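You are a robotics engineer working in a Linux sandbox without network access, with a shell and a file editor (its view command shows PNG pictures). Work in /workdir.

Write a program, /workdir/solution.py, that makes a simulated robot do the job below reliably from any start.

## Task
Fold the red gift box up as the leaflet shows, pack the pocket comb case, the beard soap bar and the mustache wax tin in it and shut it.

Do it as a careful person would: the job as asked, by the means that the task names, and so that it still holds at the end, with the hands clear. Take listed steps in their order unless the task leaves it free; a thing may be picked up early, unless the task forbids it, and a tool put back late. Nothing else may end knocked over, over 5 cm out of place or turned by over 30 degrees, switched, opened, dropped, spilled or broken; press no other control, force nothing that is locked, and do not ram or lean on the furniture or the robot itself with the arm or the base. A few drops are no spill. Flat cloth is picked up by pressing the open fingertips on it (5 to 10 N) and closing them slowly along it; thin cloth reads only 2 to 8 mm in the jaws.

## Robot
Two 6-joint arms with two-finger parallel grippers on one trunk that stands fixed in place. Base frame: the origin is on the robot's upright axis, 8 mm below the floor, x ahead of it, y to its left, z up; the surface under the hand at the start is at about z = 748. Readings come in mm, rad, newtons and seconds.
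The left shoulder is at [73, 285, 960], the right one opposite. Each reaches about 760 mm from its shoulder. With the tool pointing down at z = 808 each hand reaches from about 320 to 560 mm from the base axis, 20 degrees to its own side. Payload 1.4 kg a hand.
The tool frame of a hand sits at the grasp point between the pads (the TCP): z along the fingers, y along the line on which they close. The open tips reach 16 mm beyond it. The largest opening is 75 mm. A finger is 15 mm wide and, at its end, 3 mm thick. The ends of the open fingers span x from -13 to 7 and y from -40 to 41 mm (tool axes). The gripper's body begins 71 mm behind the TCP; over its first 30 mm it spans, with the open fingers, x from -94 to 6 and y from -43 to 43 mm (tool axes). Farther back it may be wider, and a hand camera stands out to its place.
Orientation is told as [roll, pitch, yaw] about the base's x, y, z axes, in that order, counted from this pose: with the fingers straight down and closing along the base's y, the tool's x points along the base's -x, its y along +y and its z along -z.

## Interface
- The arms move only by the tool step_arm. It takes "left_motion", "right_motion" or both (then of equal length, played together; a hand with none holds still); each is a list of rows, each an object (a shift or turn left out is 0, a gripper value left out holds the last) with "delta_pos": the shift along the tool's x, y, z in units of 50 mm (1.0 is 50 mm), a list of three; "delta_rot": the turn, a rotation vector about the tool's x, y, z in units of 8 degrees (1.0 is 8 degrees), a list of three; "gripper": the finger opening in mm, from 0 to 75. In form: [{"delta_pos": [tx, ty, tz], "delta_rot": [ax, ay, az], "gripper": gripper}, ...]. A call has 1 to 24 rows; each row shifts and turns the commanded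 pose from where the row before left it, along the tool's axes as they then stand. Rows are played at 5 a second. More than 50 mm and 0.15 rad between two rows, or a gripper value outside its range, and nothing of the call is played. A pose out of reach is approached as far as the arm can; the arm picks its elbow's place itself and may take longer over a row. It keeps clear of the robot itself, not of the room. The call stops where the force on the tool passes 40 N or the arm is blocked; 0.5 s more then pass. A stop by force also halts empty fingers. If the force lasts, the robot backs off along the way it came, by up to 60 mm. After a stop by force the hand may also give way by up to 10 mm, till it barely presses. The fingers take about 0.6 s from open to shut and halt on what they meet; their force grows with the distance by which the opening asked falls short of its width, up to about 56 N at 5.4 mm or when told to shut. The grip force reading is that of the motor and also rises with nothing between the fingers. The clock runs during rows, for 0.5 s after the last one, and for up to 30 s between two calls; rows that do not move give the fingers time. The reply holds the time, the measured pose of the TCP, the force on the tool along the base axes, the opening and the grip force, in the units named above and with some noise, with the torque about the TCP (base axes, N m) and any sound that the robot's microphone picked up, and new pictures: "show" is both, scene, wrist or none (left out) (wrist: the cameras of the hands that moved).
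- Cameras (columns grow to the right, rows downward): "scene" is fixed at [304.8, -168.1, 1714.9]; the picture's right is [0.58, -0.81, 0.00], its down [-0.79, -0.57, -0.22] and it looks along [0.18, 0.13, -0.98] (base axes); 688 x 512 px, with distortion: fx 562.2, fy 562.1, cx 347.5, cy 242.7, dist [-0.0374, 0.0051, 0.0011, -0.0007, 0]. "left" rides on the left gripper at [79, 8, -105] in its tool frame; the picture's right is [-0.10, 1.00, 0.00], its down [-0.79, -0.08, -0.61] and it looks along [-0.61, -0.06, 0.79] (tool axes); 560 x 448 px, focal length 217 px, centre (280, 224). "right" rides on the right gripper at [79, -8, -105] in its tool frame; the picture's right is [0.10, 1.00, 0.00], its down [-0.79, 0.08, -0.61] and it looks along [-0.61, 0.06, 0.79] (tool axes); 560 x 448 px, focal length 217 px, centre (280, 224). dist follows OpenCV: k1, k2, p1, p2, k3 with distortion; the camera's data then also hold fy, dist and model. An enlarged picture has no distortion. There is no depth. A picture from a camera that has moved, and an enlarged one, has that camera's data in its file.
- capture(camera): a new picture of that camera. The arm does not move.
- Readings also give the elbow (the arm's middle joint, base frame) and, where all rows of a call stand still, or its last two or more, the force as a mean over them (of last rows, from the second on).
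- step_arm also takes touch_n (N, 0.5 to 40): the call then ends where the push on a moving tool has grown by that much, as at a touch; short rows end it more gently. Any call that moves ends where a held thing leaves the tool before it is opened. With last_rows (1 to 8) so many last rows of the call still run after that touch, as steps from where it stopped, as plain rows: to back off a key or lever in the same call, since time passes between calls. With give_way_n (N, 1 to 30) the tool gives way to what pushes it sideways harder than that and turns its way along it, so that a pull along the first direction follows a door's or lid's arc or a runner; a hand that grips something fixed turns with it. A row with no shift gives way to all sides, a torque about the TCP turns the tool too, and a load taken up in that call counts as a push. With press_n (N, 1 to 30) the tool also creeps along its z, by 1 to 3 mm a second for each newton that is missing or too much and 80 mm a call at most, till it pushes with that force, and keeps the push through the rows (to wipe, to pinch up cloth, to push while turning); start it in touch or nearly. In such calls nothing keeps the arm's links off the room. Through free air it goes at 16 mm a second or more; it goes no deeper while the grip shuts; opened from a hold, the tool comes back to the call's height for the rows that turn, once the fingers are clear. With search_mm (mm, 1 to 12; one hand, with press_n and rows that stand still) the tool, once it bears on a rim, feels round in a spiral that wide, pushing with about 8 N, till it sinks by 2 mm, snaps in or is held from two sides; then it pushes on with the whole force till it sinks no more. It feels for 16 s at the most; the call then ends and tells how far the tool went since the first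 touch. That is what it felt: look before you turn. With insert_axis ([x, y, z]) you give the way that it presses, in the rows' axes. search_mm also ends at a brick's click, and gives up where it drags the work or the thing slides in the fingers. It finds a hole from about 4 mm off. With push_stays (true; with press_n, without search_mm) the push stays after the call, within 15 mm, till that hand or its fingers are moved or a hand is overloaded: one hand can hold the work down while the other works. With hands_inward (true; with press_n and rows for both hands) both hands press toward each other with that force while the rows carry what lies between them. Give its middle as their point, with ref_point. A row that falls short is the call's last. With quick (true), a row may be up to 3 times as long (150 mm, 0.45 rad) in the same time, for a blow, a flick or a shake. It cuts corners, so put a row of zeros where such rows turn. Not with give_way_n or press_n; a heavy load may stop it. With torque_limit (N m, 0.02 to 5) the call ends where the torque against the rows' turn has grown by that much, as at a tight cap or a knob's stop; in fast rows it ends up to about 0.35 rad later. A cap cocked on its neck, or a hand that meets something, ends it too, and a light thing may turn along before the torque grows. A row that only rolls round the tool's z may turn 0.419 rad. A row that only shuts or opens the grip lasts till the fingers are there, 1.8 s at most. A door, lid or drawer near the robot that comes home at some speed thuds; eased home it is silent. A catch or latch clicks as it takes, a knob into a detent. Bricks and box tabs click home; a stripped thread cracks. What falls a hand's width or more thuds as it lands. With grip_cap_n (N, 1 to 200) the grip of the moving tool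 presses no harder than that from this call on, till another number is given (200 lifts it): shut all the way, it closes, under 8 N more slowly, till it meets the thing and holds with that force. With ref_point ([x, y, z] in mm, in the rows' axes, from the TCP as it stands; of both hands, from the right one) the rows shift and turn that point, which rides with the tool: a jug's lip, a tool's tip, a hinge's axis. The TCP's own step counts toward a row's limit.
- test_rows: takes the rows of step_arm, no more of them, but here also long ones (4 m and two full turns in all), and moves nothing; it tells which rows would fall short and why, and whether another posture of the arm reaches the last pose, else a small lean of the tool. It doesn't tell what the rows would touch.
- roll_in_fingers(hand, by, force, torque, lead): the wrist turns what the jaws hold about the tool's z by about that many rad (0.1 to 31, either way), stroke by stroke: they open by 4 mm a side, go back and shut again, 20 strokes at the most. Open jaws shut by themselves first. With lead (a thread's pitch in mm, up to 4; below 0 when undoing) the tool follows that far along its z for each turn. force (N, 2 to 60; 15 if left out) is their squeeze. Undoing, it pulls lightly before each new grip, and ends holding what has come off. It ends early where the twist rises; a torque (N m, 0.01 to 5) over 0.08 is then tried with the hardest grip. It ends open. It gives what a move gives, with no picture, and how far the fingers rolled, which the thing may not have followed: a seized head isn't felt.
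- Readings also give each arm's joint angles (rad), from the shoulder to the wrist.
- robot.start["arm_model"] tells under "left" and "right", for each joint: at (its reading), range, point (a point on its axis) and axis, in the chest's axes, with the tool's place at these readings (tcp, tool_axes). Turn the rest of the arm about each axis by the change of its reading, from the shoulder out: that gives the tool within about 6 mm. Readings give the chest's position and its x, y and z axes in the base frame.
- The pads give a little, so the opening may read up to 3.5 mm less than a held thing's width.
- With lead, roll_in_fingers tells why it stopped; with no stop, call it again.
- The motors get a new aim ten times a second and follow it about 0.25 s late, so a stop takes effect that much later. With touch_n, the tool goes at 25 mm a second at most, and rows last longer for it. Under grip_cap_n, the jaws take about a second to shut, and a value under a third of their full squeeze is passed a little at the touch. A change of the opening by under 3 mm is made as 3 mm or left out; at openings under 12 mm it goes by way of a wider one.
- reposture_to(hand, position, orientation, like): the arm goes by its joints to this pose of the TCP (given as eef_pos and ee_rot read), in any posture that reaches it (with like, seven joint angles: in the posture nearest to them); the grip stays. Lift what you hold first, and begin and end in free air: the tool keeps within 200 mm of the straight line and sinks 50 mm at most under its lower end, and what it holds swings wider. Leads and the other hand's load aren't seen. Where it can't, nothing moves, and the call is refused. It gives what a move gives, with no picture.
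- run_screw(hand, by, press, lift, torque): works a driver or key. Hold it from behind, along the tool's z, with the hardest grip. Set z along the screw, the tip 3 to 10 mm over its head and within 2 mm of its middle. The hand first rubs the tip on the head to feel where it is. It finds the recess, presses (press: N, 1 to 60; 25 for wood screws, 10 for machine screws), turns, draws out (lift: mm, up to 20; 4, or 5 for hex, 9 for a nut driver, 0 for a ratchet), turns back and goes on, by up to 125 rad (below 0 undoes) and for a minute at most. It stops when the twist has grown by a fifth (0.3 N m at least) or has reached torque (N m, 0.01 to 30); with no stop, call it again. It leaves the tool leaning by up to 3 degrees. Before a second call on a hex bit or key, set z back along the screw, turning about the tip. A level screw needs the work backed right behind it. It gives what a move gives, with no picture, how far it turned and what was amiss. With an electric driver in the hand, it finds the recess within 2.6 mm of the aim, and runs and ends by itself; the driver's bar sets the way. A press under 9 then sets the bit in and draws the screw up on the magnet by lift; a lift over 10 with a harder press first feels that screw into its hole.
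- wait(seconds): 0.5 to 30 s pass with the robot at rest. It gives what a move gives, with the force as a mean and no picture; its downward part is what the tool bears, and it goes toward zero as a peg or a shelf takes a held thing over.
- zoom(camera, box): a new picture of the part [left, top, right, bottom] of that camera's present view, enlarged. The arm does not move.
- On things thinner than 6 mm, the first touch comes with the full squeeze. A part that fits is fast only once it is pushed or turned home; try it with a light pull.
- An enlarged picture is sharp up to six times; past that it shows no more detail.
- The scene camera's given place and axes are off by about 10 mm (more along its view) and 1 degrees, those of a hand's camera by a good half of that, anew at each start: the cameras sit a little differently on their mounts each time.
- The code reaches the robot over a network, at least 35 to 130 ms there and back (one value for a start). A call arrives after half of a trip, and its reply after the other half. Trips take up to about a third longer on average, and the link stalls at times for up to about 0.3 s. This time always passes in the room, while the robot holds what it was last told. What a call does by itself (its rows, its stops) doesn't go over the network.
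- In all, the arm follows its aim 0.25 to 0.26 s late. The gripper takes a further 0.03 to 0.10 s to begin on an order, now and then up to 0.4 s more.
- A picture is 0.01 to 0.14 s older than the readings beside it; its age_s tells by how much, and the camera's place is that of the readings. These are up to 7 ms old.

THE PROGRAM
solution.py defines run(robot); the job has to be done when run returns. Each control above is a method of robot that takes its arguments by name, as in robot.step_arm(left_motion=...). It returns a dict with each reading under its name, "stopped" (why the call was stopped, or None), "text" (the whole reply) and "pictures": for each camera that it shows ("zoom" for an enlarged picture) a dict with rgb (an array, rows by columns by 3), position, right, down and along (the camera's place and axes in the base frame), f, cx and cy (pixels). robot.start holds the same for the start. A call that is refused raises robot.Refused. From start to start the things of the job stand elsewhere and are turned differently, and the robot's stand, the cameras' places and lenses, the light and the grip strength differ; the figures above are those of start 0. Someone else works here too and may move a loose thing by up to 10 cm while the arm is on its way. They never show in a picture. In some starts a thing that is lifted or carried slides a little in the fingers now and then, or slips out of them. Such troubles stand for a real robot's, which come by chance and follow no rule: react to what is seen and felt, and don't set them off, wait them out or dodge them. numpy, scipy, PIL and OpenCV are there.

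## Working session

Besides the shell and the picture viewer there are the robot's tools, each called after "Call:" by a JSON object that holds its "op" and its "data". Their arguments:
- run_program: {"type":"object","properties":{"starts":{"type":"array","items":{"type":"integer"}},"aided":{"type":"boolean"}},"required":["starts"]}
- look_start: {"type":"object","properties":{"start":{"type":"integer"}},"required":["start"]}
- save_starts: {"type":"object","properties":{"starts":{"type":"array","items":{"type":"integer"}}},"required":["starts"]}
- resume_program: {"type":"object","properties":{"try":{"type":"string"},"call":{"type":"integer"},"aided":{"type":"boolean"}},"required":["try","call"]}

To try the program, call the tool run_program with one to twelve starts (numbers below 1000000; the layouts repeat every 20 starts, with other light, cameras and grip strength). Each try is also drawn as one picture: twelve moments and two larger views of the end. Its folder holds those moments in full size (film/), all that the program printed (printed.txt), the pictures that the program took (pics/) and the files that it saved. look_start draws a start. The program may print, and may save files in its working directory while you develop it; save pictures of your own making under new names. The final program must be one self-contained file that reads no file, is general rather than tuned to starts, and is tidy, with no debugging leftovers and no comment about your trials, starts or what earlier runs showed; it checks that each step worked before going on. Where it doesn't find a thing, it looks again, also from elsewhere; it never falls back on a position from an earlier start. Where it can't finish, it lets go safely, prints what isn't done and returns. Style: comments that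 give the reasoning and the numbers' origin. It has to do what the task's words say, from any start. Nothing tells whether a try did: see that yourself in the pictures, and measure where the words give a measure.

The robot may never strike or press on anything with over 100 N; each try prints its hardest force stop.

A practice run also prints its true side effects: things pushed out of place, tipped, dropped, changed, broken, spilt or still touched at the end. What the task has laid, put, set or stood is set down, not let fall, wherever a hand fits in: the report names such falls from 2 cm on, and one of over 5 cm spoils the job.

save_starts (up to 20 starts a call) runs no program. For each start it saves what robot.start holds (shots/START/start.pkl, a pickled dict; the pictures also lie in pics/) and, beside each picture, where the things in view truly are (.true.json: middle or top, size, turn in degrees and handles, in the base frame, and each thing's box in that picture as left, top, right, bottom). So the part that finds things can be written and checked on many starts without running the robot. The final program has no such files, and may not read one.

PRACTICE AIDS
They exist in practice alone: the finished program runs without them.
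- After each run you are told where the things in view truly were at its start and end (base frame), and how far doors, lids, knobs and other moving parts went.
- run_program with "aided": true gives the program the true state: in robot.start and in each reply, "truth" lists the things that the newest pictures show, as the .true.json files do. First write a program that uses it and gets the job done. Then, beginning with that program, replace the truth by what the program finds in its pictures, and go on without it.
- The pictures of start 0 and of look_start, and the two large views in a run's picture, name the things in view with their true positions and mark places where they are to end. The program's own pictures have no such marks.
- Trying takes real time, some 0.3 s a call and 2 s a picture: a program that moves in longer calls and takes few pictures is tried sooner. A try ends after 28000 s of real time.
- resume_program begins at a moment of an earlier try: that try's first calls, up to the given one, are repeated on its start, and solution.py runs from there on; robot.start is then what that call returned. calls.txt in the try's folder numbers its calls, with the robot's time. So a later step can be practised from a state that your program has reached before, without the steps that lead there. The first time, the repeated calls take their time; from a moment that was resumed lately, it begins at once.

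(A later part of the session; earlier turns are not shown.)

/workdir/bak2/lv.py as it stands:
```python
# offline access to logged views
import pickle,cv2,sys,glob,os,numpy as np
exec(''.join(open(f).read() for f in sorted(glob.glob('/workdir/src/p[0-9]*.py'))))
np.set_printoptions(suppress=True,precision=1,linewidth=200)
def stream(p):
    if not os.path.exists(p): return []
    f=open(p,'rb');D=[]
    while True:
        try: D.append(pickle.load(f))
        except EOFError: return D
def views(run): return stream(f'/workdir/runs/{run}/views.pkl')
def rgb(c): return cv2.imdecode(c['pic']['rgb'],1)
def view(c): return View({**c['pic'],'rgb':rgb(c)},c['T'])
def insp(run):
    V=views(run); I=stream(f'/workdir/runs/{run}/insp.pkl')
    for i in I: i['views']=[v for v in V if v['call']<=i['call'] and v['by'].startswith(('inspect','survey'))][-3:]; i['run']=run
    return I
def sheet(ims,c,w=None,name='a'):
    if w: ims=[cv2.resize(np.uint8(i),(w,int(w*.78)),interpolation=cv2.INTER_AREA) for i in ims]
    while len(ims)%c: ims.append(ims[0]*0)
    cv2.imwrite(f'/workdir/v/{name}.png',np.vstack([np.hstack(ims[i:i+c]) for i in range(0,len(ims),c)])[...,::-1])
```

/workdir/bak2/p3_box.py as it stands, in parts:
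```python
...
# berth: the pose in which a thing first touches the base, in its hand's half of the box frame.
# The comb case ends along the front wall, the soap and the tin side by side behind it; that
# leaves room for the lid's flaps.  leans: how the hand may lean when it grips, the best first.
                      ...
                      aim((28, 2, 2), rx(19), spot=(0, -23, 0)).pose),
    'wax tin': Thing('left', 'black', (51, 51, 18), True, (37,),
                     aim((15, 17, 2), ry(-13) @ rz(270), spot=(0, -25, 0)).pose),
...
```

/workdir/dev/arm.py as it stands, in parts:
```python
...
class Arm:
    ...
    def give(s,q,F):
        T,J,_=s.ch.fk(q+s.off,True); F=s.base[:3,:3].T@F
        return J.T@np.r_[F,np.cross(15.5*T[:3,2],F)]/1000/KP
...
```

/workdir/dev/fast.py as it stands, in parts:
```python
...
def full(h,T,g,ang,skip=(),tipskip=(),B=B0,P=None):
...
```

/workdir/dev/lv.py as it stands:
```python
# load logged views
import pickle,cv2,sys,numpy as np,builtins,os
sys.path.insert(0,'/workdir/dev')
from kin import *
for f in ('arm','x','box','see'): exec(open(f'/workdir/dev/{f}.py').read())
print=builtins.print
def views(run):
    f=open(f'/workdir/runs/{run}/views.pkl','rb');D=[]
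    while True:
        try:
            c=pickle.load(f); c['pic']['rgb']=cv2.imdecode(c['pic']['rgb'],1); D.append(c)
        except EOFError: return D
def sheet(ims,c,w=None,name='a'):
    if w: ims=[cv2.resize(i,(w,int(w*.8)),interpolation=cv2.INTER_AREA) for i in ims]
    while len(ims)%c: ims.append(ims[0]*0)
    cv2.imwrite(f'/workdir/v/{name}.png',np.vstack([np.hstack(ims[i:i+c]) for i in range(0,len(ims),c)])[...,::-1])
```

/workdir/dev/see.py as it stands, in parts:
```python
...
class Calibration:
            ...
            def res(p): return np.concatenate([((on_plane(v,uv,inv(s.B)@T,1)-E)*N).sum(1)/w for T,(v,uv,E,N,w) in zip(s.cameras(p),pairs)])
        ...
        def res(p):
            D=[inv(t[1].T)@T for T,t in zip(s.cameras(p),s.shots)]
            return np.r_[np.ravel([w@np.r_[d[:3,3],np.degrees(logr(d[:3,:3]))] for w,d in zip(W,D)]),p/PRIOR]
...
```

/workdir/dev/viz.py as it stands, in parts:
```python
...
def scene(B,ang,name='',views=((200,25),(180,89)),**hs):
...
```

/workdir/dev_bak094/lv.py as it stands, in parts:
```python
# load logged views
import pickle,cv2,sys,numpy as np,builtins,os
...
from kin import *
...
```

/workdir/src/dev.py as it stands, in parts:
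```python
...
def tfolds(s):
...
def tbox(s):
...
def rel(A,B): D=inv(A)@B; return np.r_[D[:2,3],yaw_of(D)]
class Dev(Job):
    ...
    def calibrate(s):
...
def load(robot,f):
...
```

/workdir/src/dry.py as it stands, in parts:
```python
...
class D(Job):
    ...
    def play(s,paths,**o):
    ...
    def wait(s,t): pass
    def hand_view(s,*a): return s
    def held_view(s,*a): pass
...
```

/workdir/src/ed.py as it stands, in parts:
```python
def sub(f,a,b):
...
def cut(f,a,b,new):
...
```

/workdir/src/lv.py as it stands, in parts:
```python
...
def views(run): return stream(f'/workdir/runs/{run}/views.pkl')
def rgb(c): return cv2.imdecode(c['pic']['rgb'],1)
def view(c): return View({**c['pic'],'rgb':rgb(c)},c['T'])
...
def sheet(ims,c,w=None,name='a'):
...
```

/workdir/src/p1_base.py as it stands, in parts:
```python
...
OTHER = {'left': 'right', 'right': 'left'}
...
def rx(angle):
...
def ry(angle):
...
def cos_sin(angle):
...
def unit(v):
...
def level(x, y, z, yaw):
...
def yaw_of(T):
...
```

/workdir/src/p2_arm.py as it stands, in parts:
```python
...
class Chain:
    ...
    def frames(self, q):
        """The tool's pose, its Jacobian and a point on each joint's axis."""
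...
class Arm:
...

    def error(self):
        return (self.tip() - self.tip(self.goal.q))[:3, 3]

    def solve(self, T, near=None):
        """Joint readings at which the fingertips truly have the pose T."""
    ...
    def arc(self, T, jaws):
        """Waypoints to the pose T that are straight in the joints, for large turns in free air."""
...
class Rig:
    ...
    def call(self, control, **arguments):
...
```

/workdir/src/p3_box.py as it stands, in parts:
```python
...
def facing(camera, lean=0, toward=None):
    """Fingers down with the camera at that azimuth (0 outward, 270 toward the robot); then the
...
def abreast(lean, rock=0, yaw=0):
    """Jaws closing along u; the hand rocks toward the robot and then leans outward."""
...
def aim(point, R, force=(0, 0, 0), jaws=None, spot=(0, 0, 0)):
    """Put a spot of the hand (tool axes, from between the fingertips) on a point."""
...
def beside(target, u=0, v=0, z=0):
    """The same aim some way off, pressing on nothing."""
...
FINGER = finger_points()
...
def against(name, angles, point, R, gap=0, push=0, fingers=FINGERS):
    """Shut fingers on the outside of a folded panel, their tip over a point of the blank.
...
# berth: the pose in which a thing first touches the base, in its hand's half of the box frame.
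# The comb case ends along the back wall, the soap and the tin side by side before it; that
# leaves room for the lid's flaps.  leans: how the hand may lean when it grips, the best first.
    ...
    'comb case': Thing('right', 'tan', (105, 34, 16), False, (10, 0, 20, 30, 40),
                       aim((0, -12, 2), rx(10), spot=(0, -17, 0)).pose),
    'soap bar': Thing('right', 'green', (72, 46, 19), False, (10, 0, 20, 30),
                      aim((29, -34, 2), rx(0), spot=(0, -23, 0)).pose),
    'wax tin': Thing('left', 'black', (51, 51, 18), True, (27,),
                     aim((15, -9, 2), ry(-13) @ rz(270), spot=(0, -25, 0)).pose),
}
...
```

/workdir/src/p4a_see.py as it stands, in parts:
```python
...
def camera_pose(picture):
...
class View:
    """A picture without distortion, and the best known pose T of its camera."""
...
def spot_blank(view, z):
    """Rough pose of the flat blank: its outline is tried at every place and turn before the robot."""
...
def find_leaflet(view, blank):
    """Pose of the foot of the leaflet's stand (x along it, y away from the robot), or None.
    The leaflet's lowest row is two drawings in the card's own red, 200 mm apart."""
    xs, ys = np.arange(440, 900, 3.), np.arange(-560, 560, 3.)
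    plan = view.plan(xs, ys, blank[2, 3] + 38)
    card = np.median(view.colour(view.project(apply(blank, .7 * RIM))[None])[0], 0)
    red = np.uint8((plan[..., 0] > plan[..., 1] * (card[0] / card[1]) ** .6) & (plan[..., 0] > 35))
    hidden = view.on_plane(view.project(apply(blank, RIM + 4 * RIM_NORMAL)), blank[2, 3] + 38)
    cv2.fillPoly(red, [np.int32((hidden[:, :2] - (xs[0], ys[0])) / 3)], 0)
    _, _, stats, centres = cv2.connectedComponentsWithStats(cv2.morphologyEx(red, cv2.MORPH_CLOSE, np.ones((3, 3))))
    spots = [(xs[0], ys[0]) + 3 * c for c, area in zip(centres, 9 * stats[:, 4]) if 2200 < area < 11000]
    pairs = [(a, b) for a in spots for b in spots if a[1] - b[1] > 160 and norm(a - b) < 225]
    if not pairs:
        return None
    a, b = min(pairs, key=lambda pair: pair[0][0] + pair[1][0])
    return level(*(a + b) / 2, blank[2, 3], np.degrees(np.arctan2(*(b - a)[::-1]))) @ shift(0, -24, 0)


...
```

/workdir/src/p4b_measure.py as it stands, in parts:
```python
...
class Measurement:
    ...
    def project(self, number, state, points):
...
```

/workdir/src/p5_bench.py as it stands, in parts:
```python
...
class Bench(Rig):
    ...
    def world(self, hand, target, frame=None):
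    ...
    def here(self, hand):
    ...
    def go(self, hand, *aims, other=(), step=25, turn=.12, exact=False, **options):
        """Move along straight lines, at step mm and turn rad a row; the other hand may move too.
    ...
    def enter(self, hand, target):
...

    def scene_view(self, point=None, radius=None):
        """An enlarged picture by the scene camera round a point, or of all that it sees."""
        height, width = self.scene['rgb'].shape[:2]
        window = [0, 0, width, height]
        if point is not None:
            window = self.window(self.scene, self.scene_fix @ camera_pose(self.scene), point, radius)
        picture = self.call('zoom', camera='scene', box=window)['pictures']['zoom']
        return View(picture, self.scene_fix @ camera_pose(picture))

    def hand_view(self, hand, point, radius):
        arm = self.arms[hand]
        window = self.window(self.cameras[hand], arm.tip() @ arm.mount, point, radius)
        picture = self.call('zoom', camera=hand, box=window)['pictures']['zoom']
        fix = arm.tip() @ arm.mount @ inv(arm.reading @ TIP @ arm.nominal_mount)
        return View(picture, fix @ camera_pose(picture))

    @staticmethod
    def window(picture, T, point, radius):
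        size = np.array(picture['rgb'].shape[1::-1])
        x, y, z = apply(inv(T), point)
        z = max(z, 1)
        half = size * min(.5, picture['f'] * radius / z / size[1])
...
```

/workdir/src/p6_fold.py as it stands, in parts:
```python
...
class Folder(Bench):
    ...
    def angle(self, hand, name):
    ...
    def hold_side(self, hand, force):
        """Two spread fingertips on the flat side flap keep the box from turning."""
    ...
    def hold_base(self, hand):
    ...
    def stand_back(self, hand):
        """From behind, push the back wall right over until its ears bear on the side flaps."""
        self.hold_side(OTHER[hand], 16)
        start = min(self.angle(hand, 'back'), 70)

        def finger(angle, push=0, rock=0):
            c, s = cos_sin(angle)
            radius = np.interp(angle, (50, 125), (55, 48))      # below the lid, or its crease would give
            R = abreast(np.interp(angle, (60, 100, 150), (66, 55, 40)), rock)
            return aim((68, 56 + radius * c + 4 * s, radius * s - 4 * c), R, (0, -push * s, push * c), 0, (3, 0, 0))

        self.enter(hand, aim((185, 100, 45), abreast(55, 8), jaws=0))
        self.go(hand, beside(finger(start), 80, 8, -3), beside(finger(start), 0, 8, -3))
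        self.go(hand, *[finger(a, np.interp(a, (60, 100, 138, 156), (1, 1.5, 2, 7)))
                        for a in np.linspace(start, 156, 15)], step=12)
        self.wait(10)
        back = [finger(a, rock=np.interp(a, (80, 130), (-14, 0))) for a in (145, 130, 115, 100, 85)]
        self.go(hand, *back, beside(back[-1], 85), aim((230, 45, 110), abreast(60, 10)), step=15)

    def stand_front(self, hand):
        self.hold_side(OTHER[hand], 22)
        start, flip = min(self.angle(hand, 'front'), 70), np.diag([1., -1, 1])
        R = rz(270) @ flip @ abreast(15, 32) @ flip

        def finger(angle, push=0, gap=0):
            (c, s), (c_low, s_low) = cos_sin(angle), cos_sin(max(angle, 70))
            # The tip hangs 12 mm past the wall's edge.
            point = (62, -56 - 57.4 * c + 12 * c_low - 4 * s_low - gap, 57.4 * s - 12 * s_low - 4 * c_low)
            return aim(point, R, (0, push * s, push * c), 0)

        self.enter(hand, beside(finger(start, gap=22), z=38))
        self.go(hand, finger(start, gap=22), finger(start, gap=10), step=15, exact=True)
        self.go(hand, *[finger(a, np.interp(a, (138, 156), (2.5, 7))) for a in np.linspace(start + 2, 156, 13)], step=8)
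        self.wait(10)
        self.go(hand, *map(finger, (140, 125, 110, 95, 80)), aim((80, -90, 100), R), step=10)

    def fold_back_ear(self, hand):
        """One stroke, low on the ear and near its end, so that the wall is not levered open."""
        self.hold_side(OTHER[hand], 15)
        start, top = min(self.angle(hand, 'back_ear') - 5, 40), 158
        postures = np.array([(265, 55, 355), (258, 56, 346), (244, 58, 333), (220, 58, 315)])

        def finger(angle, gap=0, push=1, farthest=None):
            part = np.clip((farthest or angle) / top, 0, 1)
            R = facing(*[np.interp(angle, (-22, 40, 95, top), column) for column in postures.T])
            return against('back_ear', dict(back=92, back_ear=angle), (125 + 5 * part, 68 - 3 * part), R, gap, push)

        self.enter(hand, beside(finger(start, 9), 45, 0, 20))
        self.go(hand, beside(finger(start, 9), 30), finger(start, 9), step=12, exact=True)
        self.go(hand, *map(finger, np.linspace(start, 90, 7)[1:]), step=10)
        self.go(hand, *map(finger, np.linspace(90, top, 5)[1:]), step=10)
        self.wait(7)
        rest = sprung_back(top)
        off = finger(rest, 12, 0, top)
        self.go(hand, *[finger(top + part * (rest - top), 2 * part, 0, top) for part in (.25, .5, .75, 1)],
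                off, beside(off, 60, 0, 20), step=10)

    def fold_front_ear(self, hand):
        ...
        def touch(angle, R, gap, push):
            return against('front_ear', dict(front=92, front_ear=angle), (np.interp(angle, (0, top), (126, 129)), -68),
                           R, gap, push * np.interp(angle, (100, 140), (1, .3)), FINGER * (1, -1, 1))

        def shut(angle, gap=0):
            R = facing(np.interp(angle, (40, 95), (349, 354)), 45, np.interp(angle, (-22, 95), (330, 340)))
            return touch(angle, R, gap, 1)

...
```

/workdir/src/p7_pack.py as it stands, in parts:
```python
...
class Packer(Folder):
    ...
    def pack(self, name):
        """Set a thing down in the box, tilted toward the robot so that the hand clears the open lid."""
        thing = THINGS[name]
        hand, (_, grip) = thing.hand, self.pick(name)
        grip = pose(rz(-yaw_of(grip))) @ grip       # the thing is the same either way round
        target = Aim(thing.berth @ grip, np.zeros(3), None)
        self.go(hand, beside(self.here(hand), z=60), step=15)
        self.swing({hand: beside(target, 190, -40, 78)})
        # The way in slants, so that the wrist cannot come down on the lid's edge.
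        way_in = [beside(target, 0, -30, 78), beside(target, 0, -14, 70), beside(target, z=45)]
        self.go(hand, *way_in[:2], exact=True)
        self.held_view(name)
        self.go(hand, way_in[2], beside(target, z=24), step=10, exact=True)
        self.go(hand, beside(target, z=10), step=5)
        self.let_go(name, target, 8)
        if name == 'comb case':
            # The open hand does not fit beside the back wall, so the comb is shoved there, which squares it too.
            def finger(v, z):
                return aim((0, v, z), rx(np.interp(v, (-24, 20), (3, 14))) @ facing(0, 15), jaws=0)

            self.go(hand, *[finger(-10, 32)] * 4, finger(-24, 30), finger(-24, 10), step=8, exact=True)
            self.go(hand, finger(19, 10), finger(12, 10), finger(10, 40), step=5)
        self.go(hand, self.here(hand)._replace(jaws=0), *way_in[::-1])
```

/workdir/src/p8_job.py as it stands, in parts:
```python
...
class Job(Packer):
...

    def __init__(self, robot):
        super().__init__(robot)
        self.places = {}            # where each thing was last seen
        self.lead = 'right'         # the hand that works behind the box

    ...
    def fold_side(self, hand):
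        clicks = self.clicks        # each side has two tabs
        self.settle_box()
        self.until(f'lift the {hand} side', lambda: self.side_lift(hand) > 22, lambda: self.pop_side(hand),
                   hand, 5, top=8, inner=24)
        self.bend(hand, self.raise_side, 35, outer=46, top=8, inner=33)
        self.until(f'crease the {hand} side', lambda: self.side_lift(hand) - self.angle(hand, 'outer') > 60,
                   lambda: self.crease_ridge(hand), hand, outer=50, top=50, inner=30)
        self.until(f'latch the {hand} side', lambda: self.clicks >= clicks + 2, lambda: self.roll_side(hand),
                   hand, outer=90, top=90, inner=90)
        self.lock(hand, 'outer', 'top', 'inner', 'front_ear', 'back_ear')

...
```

```bash
cd /workdir/runs; awk '$1>=998 && $1<=1052' 107_start23/trace.txt | grep -v withdraw | cut -c1-130 | sed 's/  */ /g'; awk '$1>=806 && $1<=812 || $1>=882 && $1<=893' 107_start35/trace.txt | cut -c1-130 | sed 's/  */ /g'; cd ../src; cat > x.py <<'EOF'
from lv import *
V=[v for v in views('107_start23') if 1000<v['call']<1060]; print([(v['call'],v['by'],v['cam']) for v in V])
W=[v for v in views('107_start35') if 880<v['call']<940]
sheet([rgb(v) for v in V+W if v['by'].startswith(('held','find:5'))],4,430)
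EOF
python3 x.py > /dev/null
```

```text
1002 pack:10 R[ 29.8 -26.8 75.5] g46 F[ 0 0 -2] soap[-4 1 -8] t0
1008 pack:12 R[17.2 3.4 42.2] g46 F[1 0 2] l=-0.4 soap[-6 0 -8] t5
1009 pack:13 R[ 7.3 12.1 37.5] g46 F[0 0 1] box[-1.4 -2. -0.8] soap[-6 -1 -8] t8
1011 back_off:7 R[12.8 11.3 91.8] g56 F[ 0 0 -1] box[-0.2 9.9 2.1] l=-1.4 tk=0.6
1016 pack s mv[ 0 10 2]
1028 pick:11 L[357.3 21. 37.7] g75 F[ 0 0 -1] 
1032 pick:21 L[362.3 21.8 14.4] g75 F[ 0 2 -1] 
1033 pick:22 L[364.6 20.8 6.3] g75 F[0 1 0] 
1036 pack:6 L[364.3 19.6 64.7] g50 F[ 0 2 -2] wax [-6 2 -3] t0
1042 pack:10 L[ 36.9 -24.4 83.4] g50 F[ 1 0 -2] wax [-7 1 -3] t13
1045 pack:12 L[36.8 -8.4 39.1] g50 F[ 0 -1 0] wax [-8 1 -2] t21
1046 pack:13 L[36.3 -6.1 35.2] g50 F[ 1 -3 6] wax [-9 2 -4] t24
1047 let_go:4 L[38.5 -7.2 32.2] g51 F[ 2 -5 11] wax [-11 1 -6] t22
1048 let_go:6 L[32.1 -0.2 32.5] g58 F[ 1 -1 8] box[7.8 8.9 3.2]
1049 let_go:7 L[ 39.4 -10. 38.6] g59 F[0 1 0] box[7.8 8.4 3.3]
1050 pack:22 L[ 38.7 -38.2 91.7] g0 F[-1 2 0] box[0.8 6. 1.2]
806 pick:22 R[375.5 128.8 5.7] g60 F[0 0 1] box[ 0.7 -2.1 0.1]
809 pack:6 R[374.5 125.2 61.9] g33 F[ 0 -1 -1] box[ 0.7 -2.1 0.1] comb[-7 -1 -5] t1
812 back_off:7 R[197.1 -45.6 153.8] g29 F[-1 1 -1] box[ 0.7 -2.1 0.1]
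883 pack:10 R[ 29.9 -25.1 76.8] g46 F[ 0 1 -1] soap[-6 1 -6] t0
889 pack:12 R[19.3 8.2 43.1] g46 F[0 0 2] box[ 0.4 -1.8 -0.4] l=-0.6 soap[-6 0 -6] t5
890 pack:13 R[11.3 12.1 39. ] g46 F[1 1 1] box[-0.1 -1.6 -0.2] soap[-5 -2 -7] t7
892 back_off:7 R[19.2 13.8 92.2] g56 F[0 0 0] box[ 3.2 10.4 3.1] l=-1.4 tk=0.9
893 withdraw:6 R[229.1 14.3 105.7] g56 F[-1 2 0] box[ 3.2 10.4 3.1]
```

View /workdir/v/a.png

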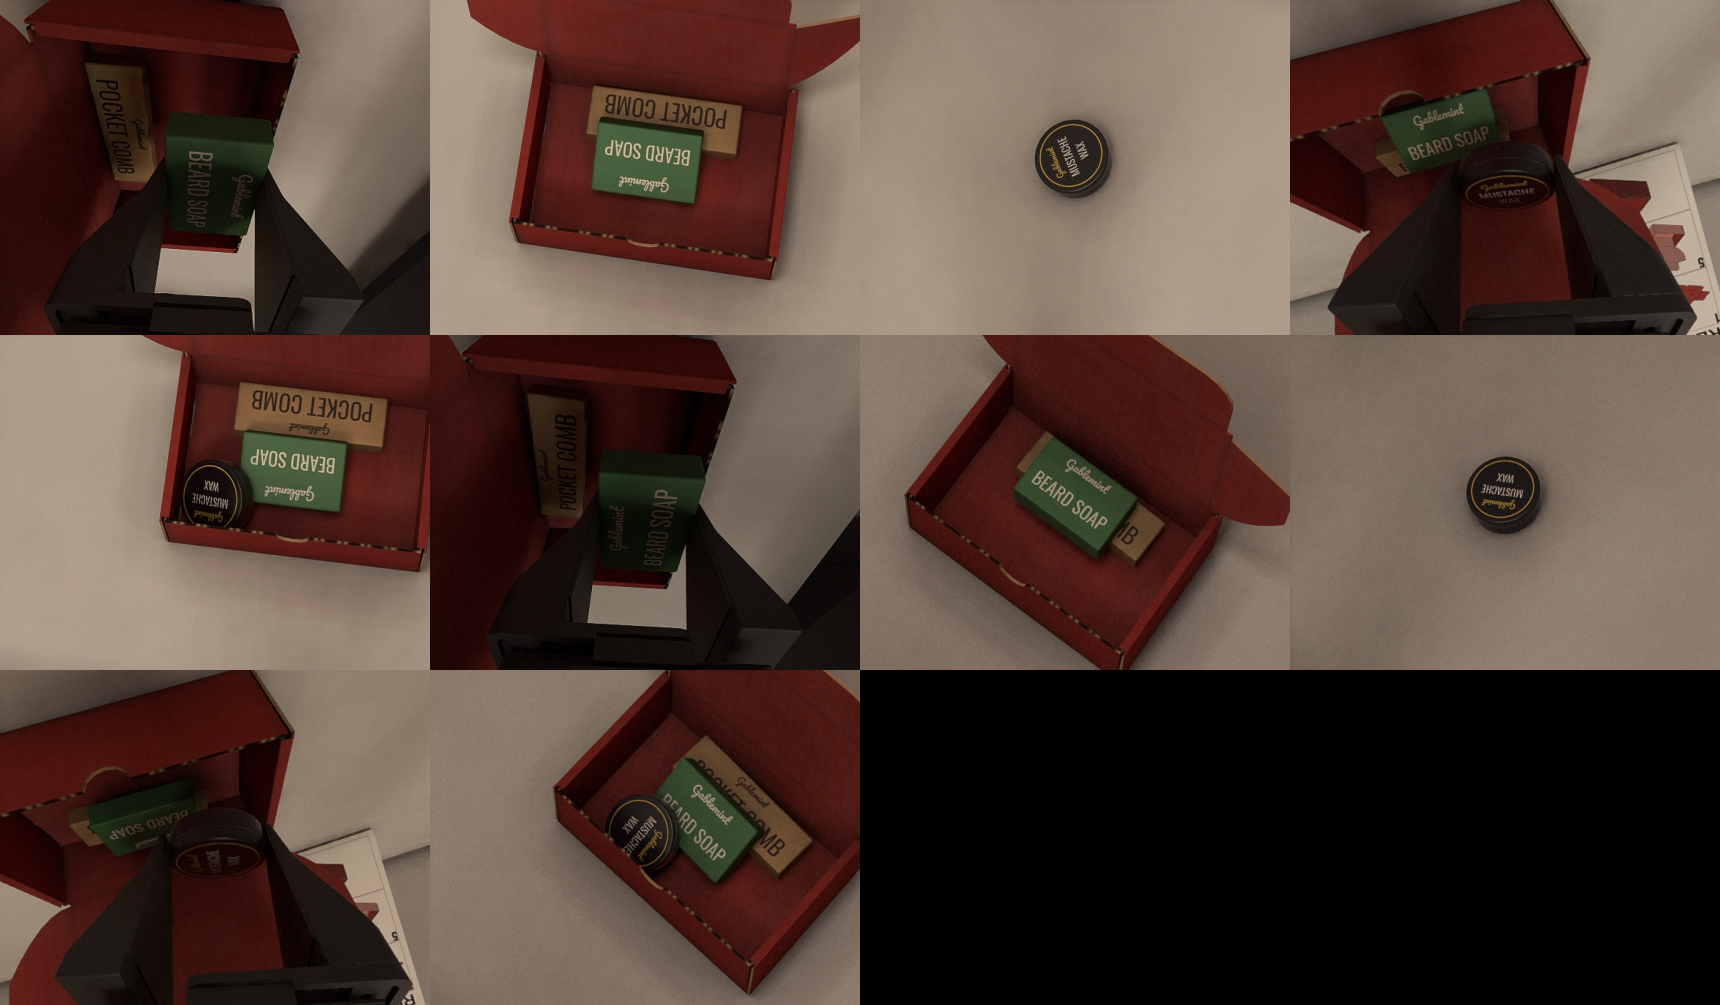

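```bash
cd /workdir/runs; awk '$1>=566 && $1<=682' 107_start23/trace.txt | grep -E "pop:|bear_down:4" | cut -c1-130 | sed 's/  */ /g' | sed -n '1,11p;34,44p'; cd ../src; cat > x.py <<'EOF'
from lv import *
d=pickle.load(open('/workdir/runs/107_start20/calibrate.pkl','rb')); print(d['table'].astype(int).tolist())
v=[v for v in views('107_start20') if v['call']<=36][-1]; im=rgb(v); V=view(v)
cv2.polylines(im,[np.int32(V.project(np.c_[d['table'],np.full(len(d['table']),d['box'][2,3])]))],True,(0,255,0)); sheet([im],1)
EOF
python3 x.py
```

```text
573 bear_down:4 R[38.2 -8.8 3.1] g0 F[ 2 0 17] 
575 pop:11 L[191.5 -7.7 44.9] g50 F[0 0 0] 
576 pop:13 L[186.7 -8.4 11.5] g50 F[ 0 -1 0] 
577 pop:15 L[182.4 -11.6 6.3] g50 F[ 5 -2 8] R[36.8 -9.2 3.1] g0 F[ 6 -1 17] 
578 pop:18 L[149.3 -14.7 41.7] g50 F[ 0 -1 -1] Li=0.7 Lt=0.9
579 pop:19 
580 pop:21 L[191.4 -7.2 32.6] g50 F[0 0 1] R[38.6 -8.7 2.9] g0 F[ 1 -1 16] 
585 pop:13 L[188.5 -6.4 12.4] g50 F[0 1 0] 
586 pop:15 L[181.8 -11. 6.5] g50 F[4 0 3] R[37. -9. 3.1] g0 F[ 5 -1 17] 
587 pop:18 L[136.5 -18.8 55.5] g50 F[0 0 0] 
588 pop:19 
650 pop:13 L[188.1 -8.1 11.6] g50 F[ 0 1 -1] 
651 pop:15 L[181.9 -11.7 6.5] g51 F[ 3 -2 5] R[ 38.7 -10.9 3.1] g0 F[ 5 -3 19] 
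652 pop:18 L[137. -18.4 55.9] g50 F[ 1 -1 -1] Lo=0.6
653 pop:19 
654 pop:21 L[190.7 -8.9 31. ] g50 F[0 0 1] R[ 39.9 -10.7 2.8] g0 F[ 3 -1 18] 
655 pop:22 L[209.8 -6.9 66.6] g50 F[ 0 1 -1] 
666 bear_down:4 R[40.5 -9.6 2.9] g0 F[ 1 -1 16] 
668 pop:11 L[190.3 -7. 46.8] g50 F[0 1 0] 
669 pop:13 L[186.6 -8. 12.6] g50 F[1 1 1] 
670 pop:15 L[182.5 -12.6 6.2] g51 F[ 6 -3 7] R[ 38.1 -10.3 3.2] g0 F[ 5 -2 16] 
671 pop:18 L[168.6 -13.2 39.3] g51 F[4 1 0] Li=21 Lo=-0.0 Lt=18
[[695, -620], [695, 40], [675, 60], [660, 70], [510, 95], [335, 95], [305, 80], [250, 50], [240, -35], [240, -65], [255, -620]]
```

View /workdir/v/a.png

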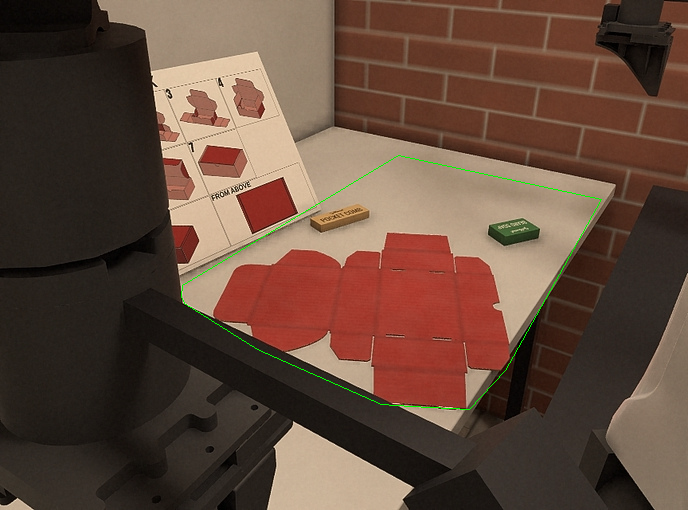

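Call:
{"op": "save_starts", "data": {"starts": [20,21,22,23,24,25,26,27,28,29,30,31,32,33,34,35,36,37,38,39]}}

```text
shots/20: start.pkl, pics/000_scene.true.json, pics/000_right.true.json, pics/000_left.true.json
shots/21: start.pkl, pics/000_scene.true.json, pics/000_right.true.json, pics/000_left.true.json
shots/22: start.pkl, pics/000_scene.true.json, pics/000_right.true.json, pics/000_left.true.json
shots/23: start.pkl, pics/000_scene.true.json, pics/000_right.true.json, pics/000_left.true.json
shots/24: start.pkl, pics/000_scene.true.json, pics/000_right.true.json, pics/000_left.true.json
shots/25: start.pkl, pics/000_scene.true.json, pics/000_right.true.json, pics/000_left.true.json
shots/26: start.pkl, pics/000_scene.true.json, pics/000_right.true.json, pics/000_left.true.json
shots/27: start.pkl, pics/000_scene.true.json, pics/000_right.true.json, pics/000_left.true.json
shots/28: start.pkl, pics/000_scene.true.json, pics/000_right.true.json, pics/000_left.true.json
shots/29: start.pkl, pics/000_scene.true.json, pics/000_right.true.json, pics/000_left.true.json
shots/30: start.pkl, pics/000_scene.true.json, pics/000_right.true.json, pics/000_left.true.json
shots/31: start.pkl, pics/000_scene.true.json, pics/000_right.true.json, pics/000_left.true.json
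shots/32: start.pkl, pics/000_scene.true.json, pics/000_right.true.json, pics/000_left.true.json
shots/33: start.pkl, pics/000_scene.true.json, pics/000_right.true.json, pics/000_left.true.json
shots/34: start.pkl, pics/000_scene.true.json, pics/000_right.true.json, pics/000_left.true.json
shots/35: start.pkl, pics/000_scene.true.json, pics/000_right.true.json, pics/000_left.true.json
shots/36: start.pkl, pics/000_scene.true.json, pics/000_right.true.json, pics/000_left.true.json
shots/37: start.pkl, pics/000_scene.true.json, pics/000_right.true.json, pics/000_left.true.json
shots/38: start.pkl, pics/000_scene.true.json, pics/000_right.true.json, pics/000_left.true.json
shots/39: start.pkl, pics/000_scene.true.json, pics/000_right.true.json, pics/000_left.true.json
```

Call:
{"op": "save_starts", "data": {"starts": [40,41,42,43,44,45,46,47,48,49,50,51,52,53,54,55,56,57,58,59]}}

```text
shots/40: start.pkl, pics/000_scene.true.json, pics/000_right.true.json, pics/000_left.true.json
shots/41: start.pkl, pics/000_scene.true.json, pics/000_right.true.json, pics/000_left.true.json
shots/42: start.pkl, pics/000_scene.true.json, pics/000_right.true.json, pics/000_left.true.json
shots/43: start.pkl, pics/000_scene.true.json, pics/000_right.true.json, pics/000_left.true.json
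shots/44: start.pkl, pics/000_scene.true.json, pics/000_right.true.json, pics/000_left.true.json
shots/45: start.pkl, pics/000_scene.true.json, pics/000_right.true.json, pics/000_left.true.json
shots/46: start.pkl, pics/000_scene.true.json, pics/000_right.true.json, pics/000_left.true.json
shots/47: start.pkl, pics/000_scene.true.json, pics/000_right.true.json, pics/000_left.true.json
shots/48: start.pkl, pics/000_scene.true.json, pics/000_right.true.json, pics/000_left.true.json
shots/49: start.pkl, pics/000_scene.true.json, pics/000_right.true.json, pics/000_left.true.json
shots/50: start.pkl, pics/000_scene.true.json, pics/000_right.true.json, pics/000_left.true.json
shots/51: start.pkl, pics/000_scene.true.json, pics/000_right.true.json, pics/000_left.true.json
shots/52: start.pkl, pics/000_scene.true.json, pics/000_right.true.json, pics/000_left.true.json
shots/53: start.pkl, pics/000_scene.true.json, pics/000_right.true.json, pics/000_left.true.json
shots/54: start.pkl, pics/000_scene.true.json, pics/000_right.true.json, pics/000_left.true.json
shots/55: start.pkl, pics/000_scene.true.json, pics/000_right.true.json, pics/000_left.true.json
shots/56: start.pkl, pics/000_scene.true.json, pics/000_right.true.json, pics/000_left.true.json
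shots/57: start.pkl, pics/000_scene.true.json, pics/000_right.true.json, pics/000_left.true.json
shots/58: start.pkl, pics/000_scene.true.json, pics/000_right.true.json, pics/000_left.true.json
shots/59: start.pkl, pics/000_scene.true.json, pics/000_right.true.json, pics/000_left.true.json
```

```bash
cd /workdir/src; cat > x.py <<'EOF'
from lv import *
o=[]
for i in range(60):
    p=pickle.load(open(f'/workdir/shots/{i}/start.pkl','rb'))['pictures']['scene']
    o.append((round(np.degrees(np.arcsin(-p['along'][2]))),i,np.int32(p['position']),int(p['f'])))
for e,i,p,f in sorted(o,key=lambda t:t[:2]): print(f'{i}:e{e}',*p,f'f{f};',end=' ')
EOF
python3 x.py
```

```text
21:e25 52 611 1195 f621; 20:e28 109 552 1214 f626; 30:e43 -25 545 1400 f639; 37:e46 129 590 1460 f681; 33:e57 253 611 1662 f524; 47:e57 14 612 1881 f683; 28:e60 21 -30 1476 f317; 5:e64 32 -97 1692 f683; 11:e65 -57 -370 2026 f683; 15:e65 30 -325 2003 f683; 35:e65 11 -265 2029 f683; 44:e65 -1 -310 2065 f683; 24:e67 251 -348 1772 f579; 27:e67 205 -301 1701 f571; 34:e67 -60 -355 2077 f683; 7:e68 133 -198 1802 f646; 36:e68 110 -171 1725 f570; 41:e68 -52 -274 2041 f683; 48:e68 105 298 2102 f647; 49:e68 130 -74 1698 f606; 59:e68 247 -371 1688 f592; 42:e69 223 -339 1759 f467; 46:e69 163 -319 1770 f634; 53:e69 -41 -261 2124 f683; 38:e70 240 -205 1734 f625; 39:e70 258 -368 1693 f582; 58:e70 165 -218 1727 f617; 1:e71 46 -294 2073 f683; 2:e71 168 -256 1771 f549; 22:e71 -1 -234 2097 f683; 51:e71 45 -132 1719 f656; 57:e71 254 -217 1736 f495; 10:e72 250 -214 1734 f456; 17:e72 47 -110 2067 f683; 29:e72 250 173 1696 f548; 3:e73 -9 226 2009 f683; 4:e73 253 -148 1763 f596; 23:e73 40 -73 2043 f683; 45:e73 138 -128 1710 f608; 54:e75 105 -116 1782 f583; 12:e76 162 -193 1749 f419; 13:e76 224 305 1818 f374; 14:e76 134 -154 1789 f552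; 0:e77 304 -168 1714 f562; 8:e77 241 -230 1793 f594; 9:e77 272 -136 1708 f525; 25:e77 147 -56 1722 f582; 50:e77 247 -116 1753 f492; 18:e78 282 -54 1766 f426; 19:e78 270 -214 1736 f491; 31:e78 151 -124 1757 f612; 40:e78 306 -168 1702 f511; 52:e78 137 -141 1744 f433; 16:e79 261 -114 1777 f556; 26:e79 198 -118 1832 f607; 56:e79 301 -176 1772 f561; 32:e81 223 111 1787 f562; 43:e81 153 84 1706 f522; 6:e82 198 -10 1833 f564; 55:e83 244 -106 1795 f353; 
```

```bash
cd /workdir/src; cat > x.py <<'EOF'
from lv import *
sheet([pickle.load(open(f'/workdir/shots/{i}/start.pkl','rb'))['pictures']['scene']['rgb'] for i in (20,21,30,37,33,47)],3,480)
EOF
python3 x.py
```

```text
(no output)
```

View /workdir/v/a.png

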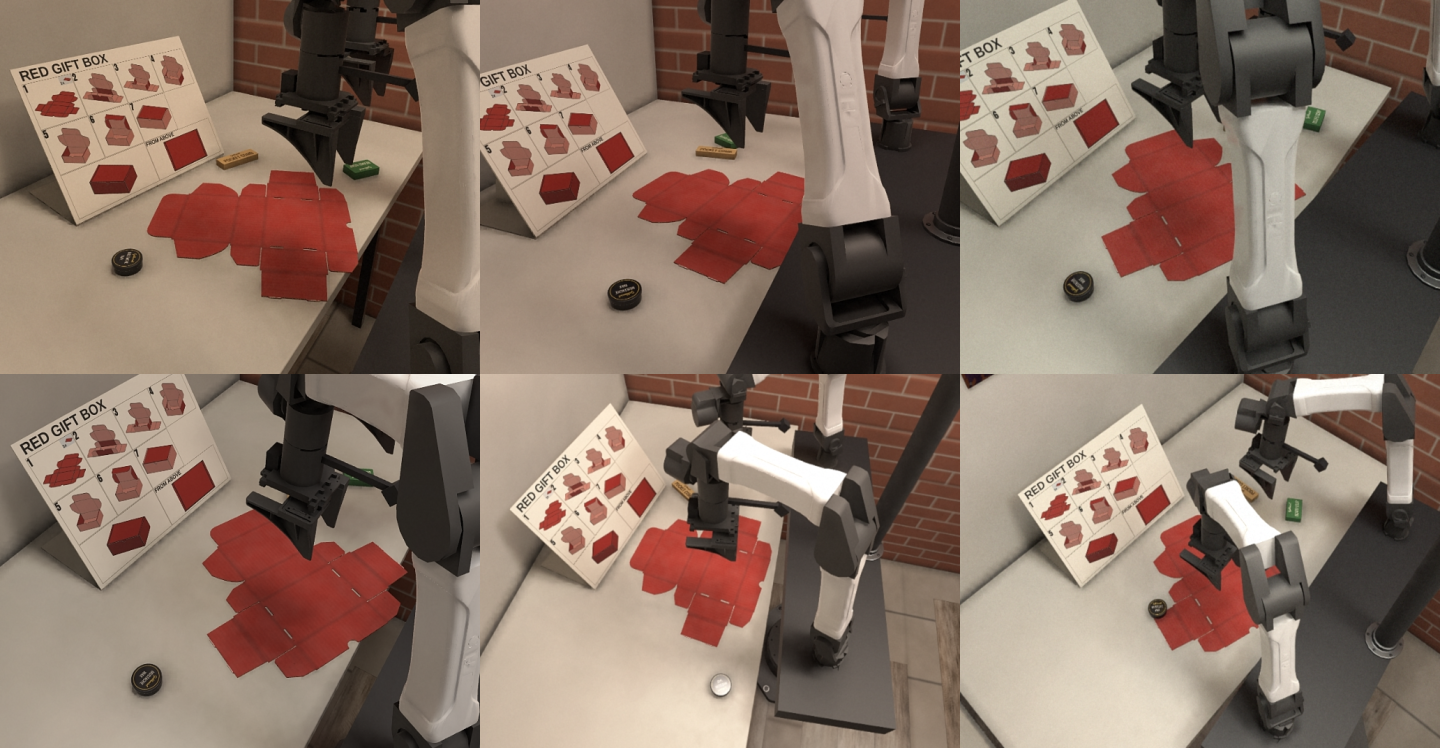

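```bash
cd /workdir/src && cat > e.py <<'EOF'
from ed import *
# --- side camera
cut('p5_bench.py',"    def scene_view(","    def hand_view",'''    def scene_view(self, point=None, radius=None):
        """An enlarged picture by the scene camera round a point, or of all that it sees.
        The camera may stand beside the robot; the arm on that side then swings inward for the picture."""
        height, width = self.scene['rgb'].shape[:2]
        window, camera = [0, 0, width, height], self.scene_fix @ camera_pose(self.scene)
        grid = np.array([(x, y, 0) for x in np.linspace(-1, 1, 7) for y in np.linspace(-1, 1, 7)])
        spots = (450, 0, self.box[2, 3]) + grid * (200, 400, 0)
        if point is not None:
            window, spots = self.window(self.scene, camera, point, radius), point + grid * radius / 2
        arm = self.arms['left' if camera[1, 3] > 0 else 'right']
        inward = self.world(arm.hand, self.INWARD, level(0, 0, 0, -90)).pose
        path = [arm.goal]
        if arm.hides(arm.q, camera, spots) > arm.hides(arm.solve(inward), camera, spots) + .15:
            path += arm.arc(inward, None)
            self.play({arm.hand: path})
        picture = self.call('zoom', camera='scene', box=window)['pictures']['zoom']
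        if path[1:]:
            self.play({arm.hand: path[::-1]})
        return View(picture, self.scene_fix @ camera_pose(picture))

''')
sub('p5_bench.py',"jaws=0)\n\n    def __init__","jaws=0)\n    INWARD = aim((50, 110, 1010), facing(345))      # high above the trunk, from the base's origin\n\n    def __init__")
sub('p2_arm.py',"    def error(self):",'''    def hides(self, q, camera, points):
        """The share of the points that the arm would hide from a camera; it is about 100 mm thick."""
        T, _, joints = self.chain.frames(q)
        beads = np.linspace(joints, [*joints[1:], T[:3, 3]], 8).reshape(-1, 1, 3) - camera[:3, 3]
        return (norm(np.cross(beads, unit(points - camera[:3, 3])), axis=2) < 50).any(0).mean()

    def error(self):''')
sub('p4a_see.py',"""    spots = [(xs[0], ys[0]) + 3 * c for c, area in zip(centres, 9 * stats[:, 4]) if 2200 < area < 11000]
""","""    spots = (xs[0], ys[0]) + 3 * centres
    rays = np.insert(spots, 2, blank[2, 3] + 38, 1) - view.T[:3, 3]
    areas = 9 * stats[:, 4] * rays[:, 2] / (rays @ (-.87, 0, .5))       # on the leaning board
    spots = spots[(2200 < areas) & (areas < 11000)]
""")
# --- stand_back
cut('p6_fold.py',"        self.hold_side(OTHER[hand], 16)","        self.go(hand, *[finger(a, np.interp(a, (60, 100, 138",'''        self.hold_side(OTHER[hand], 22)
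        start = min(self.angle(hand, 'back'), 70)

        def finger(angle, push=0, rock=0):
            c, s = cos_sin(angle)
            # Below the lid, or its crease would give.  Till the wall is upright the finger's thick part
            # does the pushing, and it has to pass under the wing, so the tip stays lower still.
            height = max(23, 49 * s - 4 * c - np.interp(angle, (95, 120), (11, 0)))
            R = abreast(np.interp(angle, (95, 125, 150), (69, 50, 40)), rock)
            return aim((71, 56 + 49 * c + 4 * s, height), R, (0, -push * s, push * c), 0, (3, 0, 0))

        self.enter(hand, aim((185, 100, 45), abreast(55, 8), jaws=0))
        self.go(hand, beside(finger(start), 78, 10), beside(finger(start), 0, 10))
''')
# --- ears
sub('p6_fold.py',"""        postures = np.array([(265""","""        wall = min(self.angle(hand, 'back'), 90)
        postures = np.array([(265""")
sub('p6_fold.py',"""            part = np.clip((farthest or angle) / top, 0, 1)
""","""            point = [np.interp(farthest or angle, (0, 90, top), track) for track in ((125, 128, 130), (77, 74, 68))]
""")
sub('p6_fold.py',"dict(back=92, back_ear=angle), (125 + 5 * part, 68 - 3 * part), R","dict(back=wall, back_ear=angle), point, R")
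sub('p6_fold.py',"One stroke, low on the ear and near its end, so that the wall is not levered open.","One stroke near the ear's end, ever lower on it, so that the wall is not levered open.")
cut('p6_fold.py',"            return against('front_ear'","        def shut(angle","""            point = np.interp(angle, (0, top), (126, 129)), np.interp(angle, (0, top), (-72, -68))
            return against('front_ear', dict(front=92, front_ear=angle), point, R, gap,
                           push * np.interp(angle, (100, 140), (1, .3)), FINGER * (1, -1, 1))

""")
# --- packing
sub('p3_box.py',"along the back wall, the soap and the tin side by side before it","along the front wall, the soap and the tin side by side behind it")
sub('p3_box.py',"aim((0, -12, 2), rx(10)","aim((12, -19, 2), rx(10)")
sub('p3_box.py',"aim((29, -34, 2), rx(0)","aim((28, 3, 2), rx(18)")
sub('p3_box.py',"True, (27,),","True, (37,),")
sub('p3_box.py',"aim((15, -9, 2), ry(-13)","aim((16, 19, 2), ry(-13)")
cut('p7_pack.py',"            # The open hand does not fit beside","        self.go(hand, self.here(hand)._replace(jaws=0)","""            # The open hand does not fit beside the front wall, so the comb is shoved there from the middle.
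            def finger(v, z):
                return aim((14, v, z), rx(np.interp(v, (0, 28), (12, 21))) @ facing(0, 4), jaws=0)

            self.go(hand, *[finger(15, 32)] * 4, finger(28, 30), finger(28, 10), step=8, exact=True)
            self.go(hand, finger(-2, 10), step=4, exact=True)
            self.go(hand, finger(5, 10), finger(6, 40), step=5)
""")
sub('p7_pack.py',"beside(target, 0, -14, 70)","beside(target, 0, -8, 70)")
sub('p8_job.py',"self.angle(hand, 'outer') > 60,\n","self.angle(hand, 'outer') > 52,\n")
EOF
python3 e.py; export OMP_NUM_THREADS=1; python3 t.py "[(20,385,('base',)),(21,385,('base',)),(22,385,('base',))]" | grep -v "pick:"; python3 dry.py "[(6,398),(8,398),(9,372),(20,398)]"
cat > x.py <<'EOF'
from lv import *
import json
o=[]
for i in range(20,60):
    p=pickle.load(open(f'/workdir/shots/{i}/start.pkl','rb'))['pictures']['scene']
    t=[t for f in glob.glob(f'/workdir/shots/{i}/pics/*.true.json') for t in json.load(open(f))['things'] if t['name']=='red gift box'][0]
    v=View(p,camera_pose(p)); B=spot_blank(v,t['foot_top_z'][0]); L=None if B is None else find_leaflet(v,B)
    o.append('%d:%s'%(i,'noblank' if B is None else None if L is None else np.int32([*L[:2,3],yaw_of(L)])))
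print(*[o[k]+o[k+20] for k in range(20)])
EOF
python3 x.py | sed 's/  */ /g'
cat > /tmp/exp.txt <<'EOF'
def fold_left_side(s):
    hand='left'; holder=s.hold_base('right'); res={}
    for rep in range(6):
      for name,(push,lean,rock,step,yaw,v) in dict(base=(6,6,32,11,-4,-15),p9=(9,6,32,11,-4,-15),l12=(7,12,32,11,-4,-15),l1=(7,1,32,11,-4,-15),r22=(7,6,22,11,-4,-15),r11=(7,6,11,11,-4,-15),slow=(7,6,32,4,-4,-15),y12=(7,6,32,11,-12,-15),y4=(7,6,32,11,4,-15)).items():
        def pad(out,up,push=0,down=0): return aim((206.8+out,v+rep,up),abreast(lean,rock,yaw),(-push,0,-down),40,(6,-20,0))
        def brace(p): return holder._replace(force=holder.force-(.7*p,0,0))
        if not res: s.enter(hand,pad(8,40))
        s.go(hand,pad(4,6),step=15,exact=True)
        s.go(hand,pad(3,0,0,1),pad(3,0,0,2.5),*[pad(3,0,0,4)]*2,*[pad(0,0,6.4,4)]*2,pad(0,0,push,4),other=[holder]*7+[brace(4)]*3+[brace(push)],step=2)
        s.go(hand,*[pad(58*(c-1),58*n,push*c,.8*push*n) for c,n in map(cos_sin,(10,17))],step=step)
        A=tfolds(s); a=A.get('left inner',0)+A.get('left top',0)
        s.go(hand,pad(0,10),pad(10,12),other=[holder])
        A=tfolds(s); res.setdefault(name,[]).append('%.0f/%.1f'%(a,A.get('left inner',0)+A.get('left top',0)))
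    for k,v in res.items(): print(k,*v)
    print(rel(s.box,tbox(s)))
Dev.fold_left_side=fold_left_side
RESUME=('107_start23','fold_ears'); UNTIL='fold_left_side'
EOF
sh mk.sh "$(cat /tmp/exp.txt)"
```

```text
   let_go:4<pack:14 {'front': (7, 'r', 1, 2)}
   let_go:6<pack:14 {'front': (-2, 'r', 1, 0)}
20 pack c x385 ahead00 wide0 body0  
   pack:12 {'lid': (7, 'r', 6, 3)}
   pack:13 {'lid': (7, 'r', 6, 0)}
   let_go:4<pack:14 {'lid': (7, 'r', 6, 0)}
   let_go:6<pack:14 {'front': (7, 'r', 2, 0), 'back': (4, 'r', 4, 0), 'lid': (3, 'r', 6, 0)}
   let_go:7<pack:14 {'back': (4, 'r', 4, 0), 'lid': (3, 'r', 6, 0)}
21 pack s x385 ahead00 wide0 body0  
   let_go:4<pack:14 {'table': (4, 'l')}
   let_go:6<pack:14 {'table': (4, 'l')}
22 pack w x385 ahead00 wide0 body0  
6 stand_back r x398 ahead205[328 232  49] wide265 body118 joint(1, 'stand_back:19', (4)) 
8 fold_back_ear r x398 ahead150[252 169  36] wide225 body78  
9 fold_front_ear r x372 ahead38[-183   37   -1] wide278 body34  
20 pack c x398 ahead38[21 46 16] wide416 body96  
20:[ 748 -101 -99]40:[694 -70 -99] 21:[ 670 -111 -88]41:[649 -64 -87] 22:[ 690 -102 -88]42:[675 -82 -91] 23:[577 58 -87]43:[584 74 -86] 24:[677 108 -85]44:[710 111 -86] 25:[599 6 -87]45:[607 2 -89] 26:[637 -16 -89]46:[611 5 -87] 27:[663 91 -95]47:[644 90 -96] 28:[ 658 -174 -102]48:[ 700 -159 -101] 29:[696 -94 -85]49:[695 -38 -85] 30:[707 163 -82]50:[670 153 -83] 31:[ 587 -163 -98]51:[ 605 -157 -98] 32:[668 60 -87]52:[622 73 -87] 33:[ 630 -4 -105]53:[ 664 -6 -105] 34:[ 628 -53 -101]54:[ 634 -57 -102] 35:[621 90 -84]55:[652 71 -82] 36:[750 -66 -88]56:[ 728 -102 -87] 37:[689 37 -93]57:[709 59 -92] 38:[706 25 -86]58:[603 4 -86] 39:[698 -51 -92]59:[695 -32 -92]
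```

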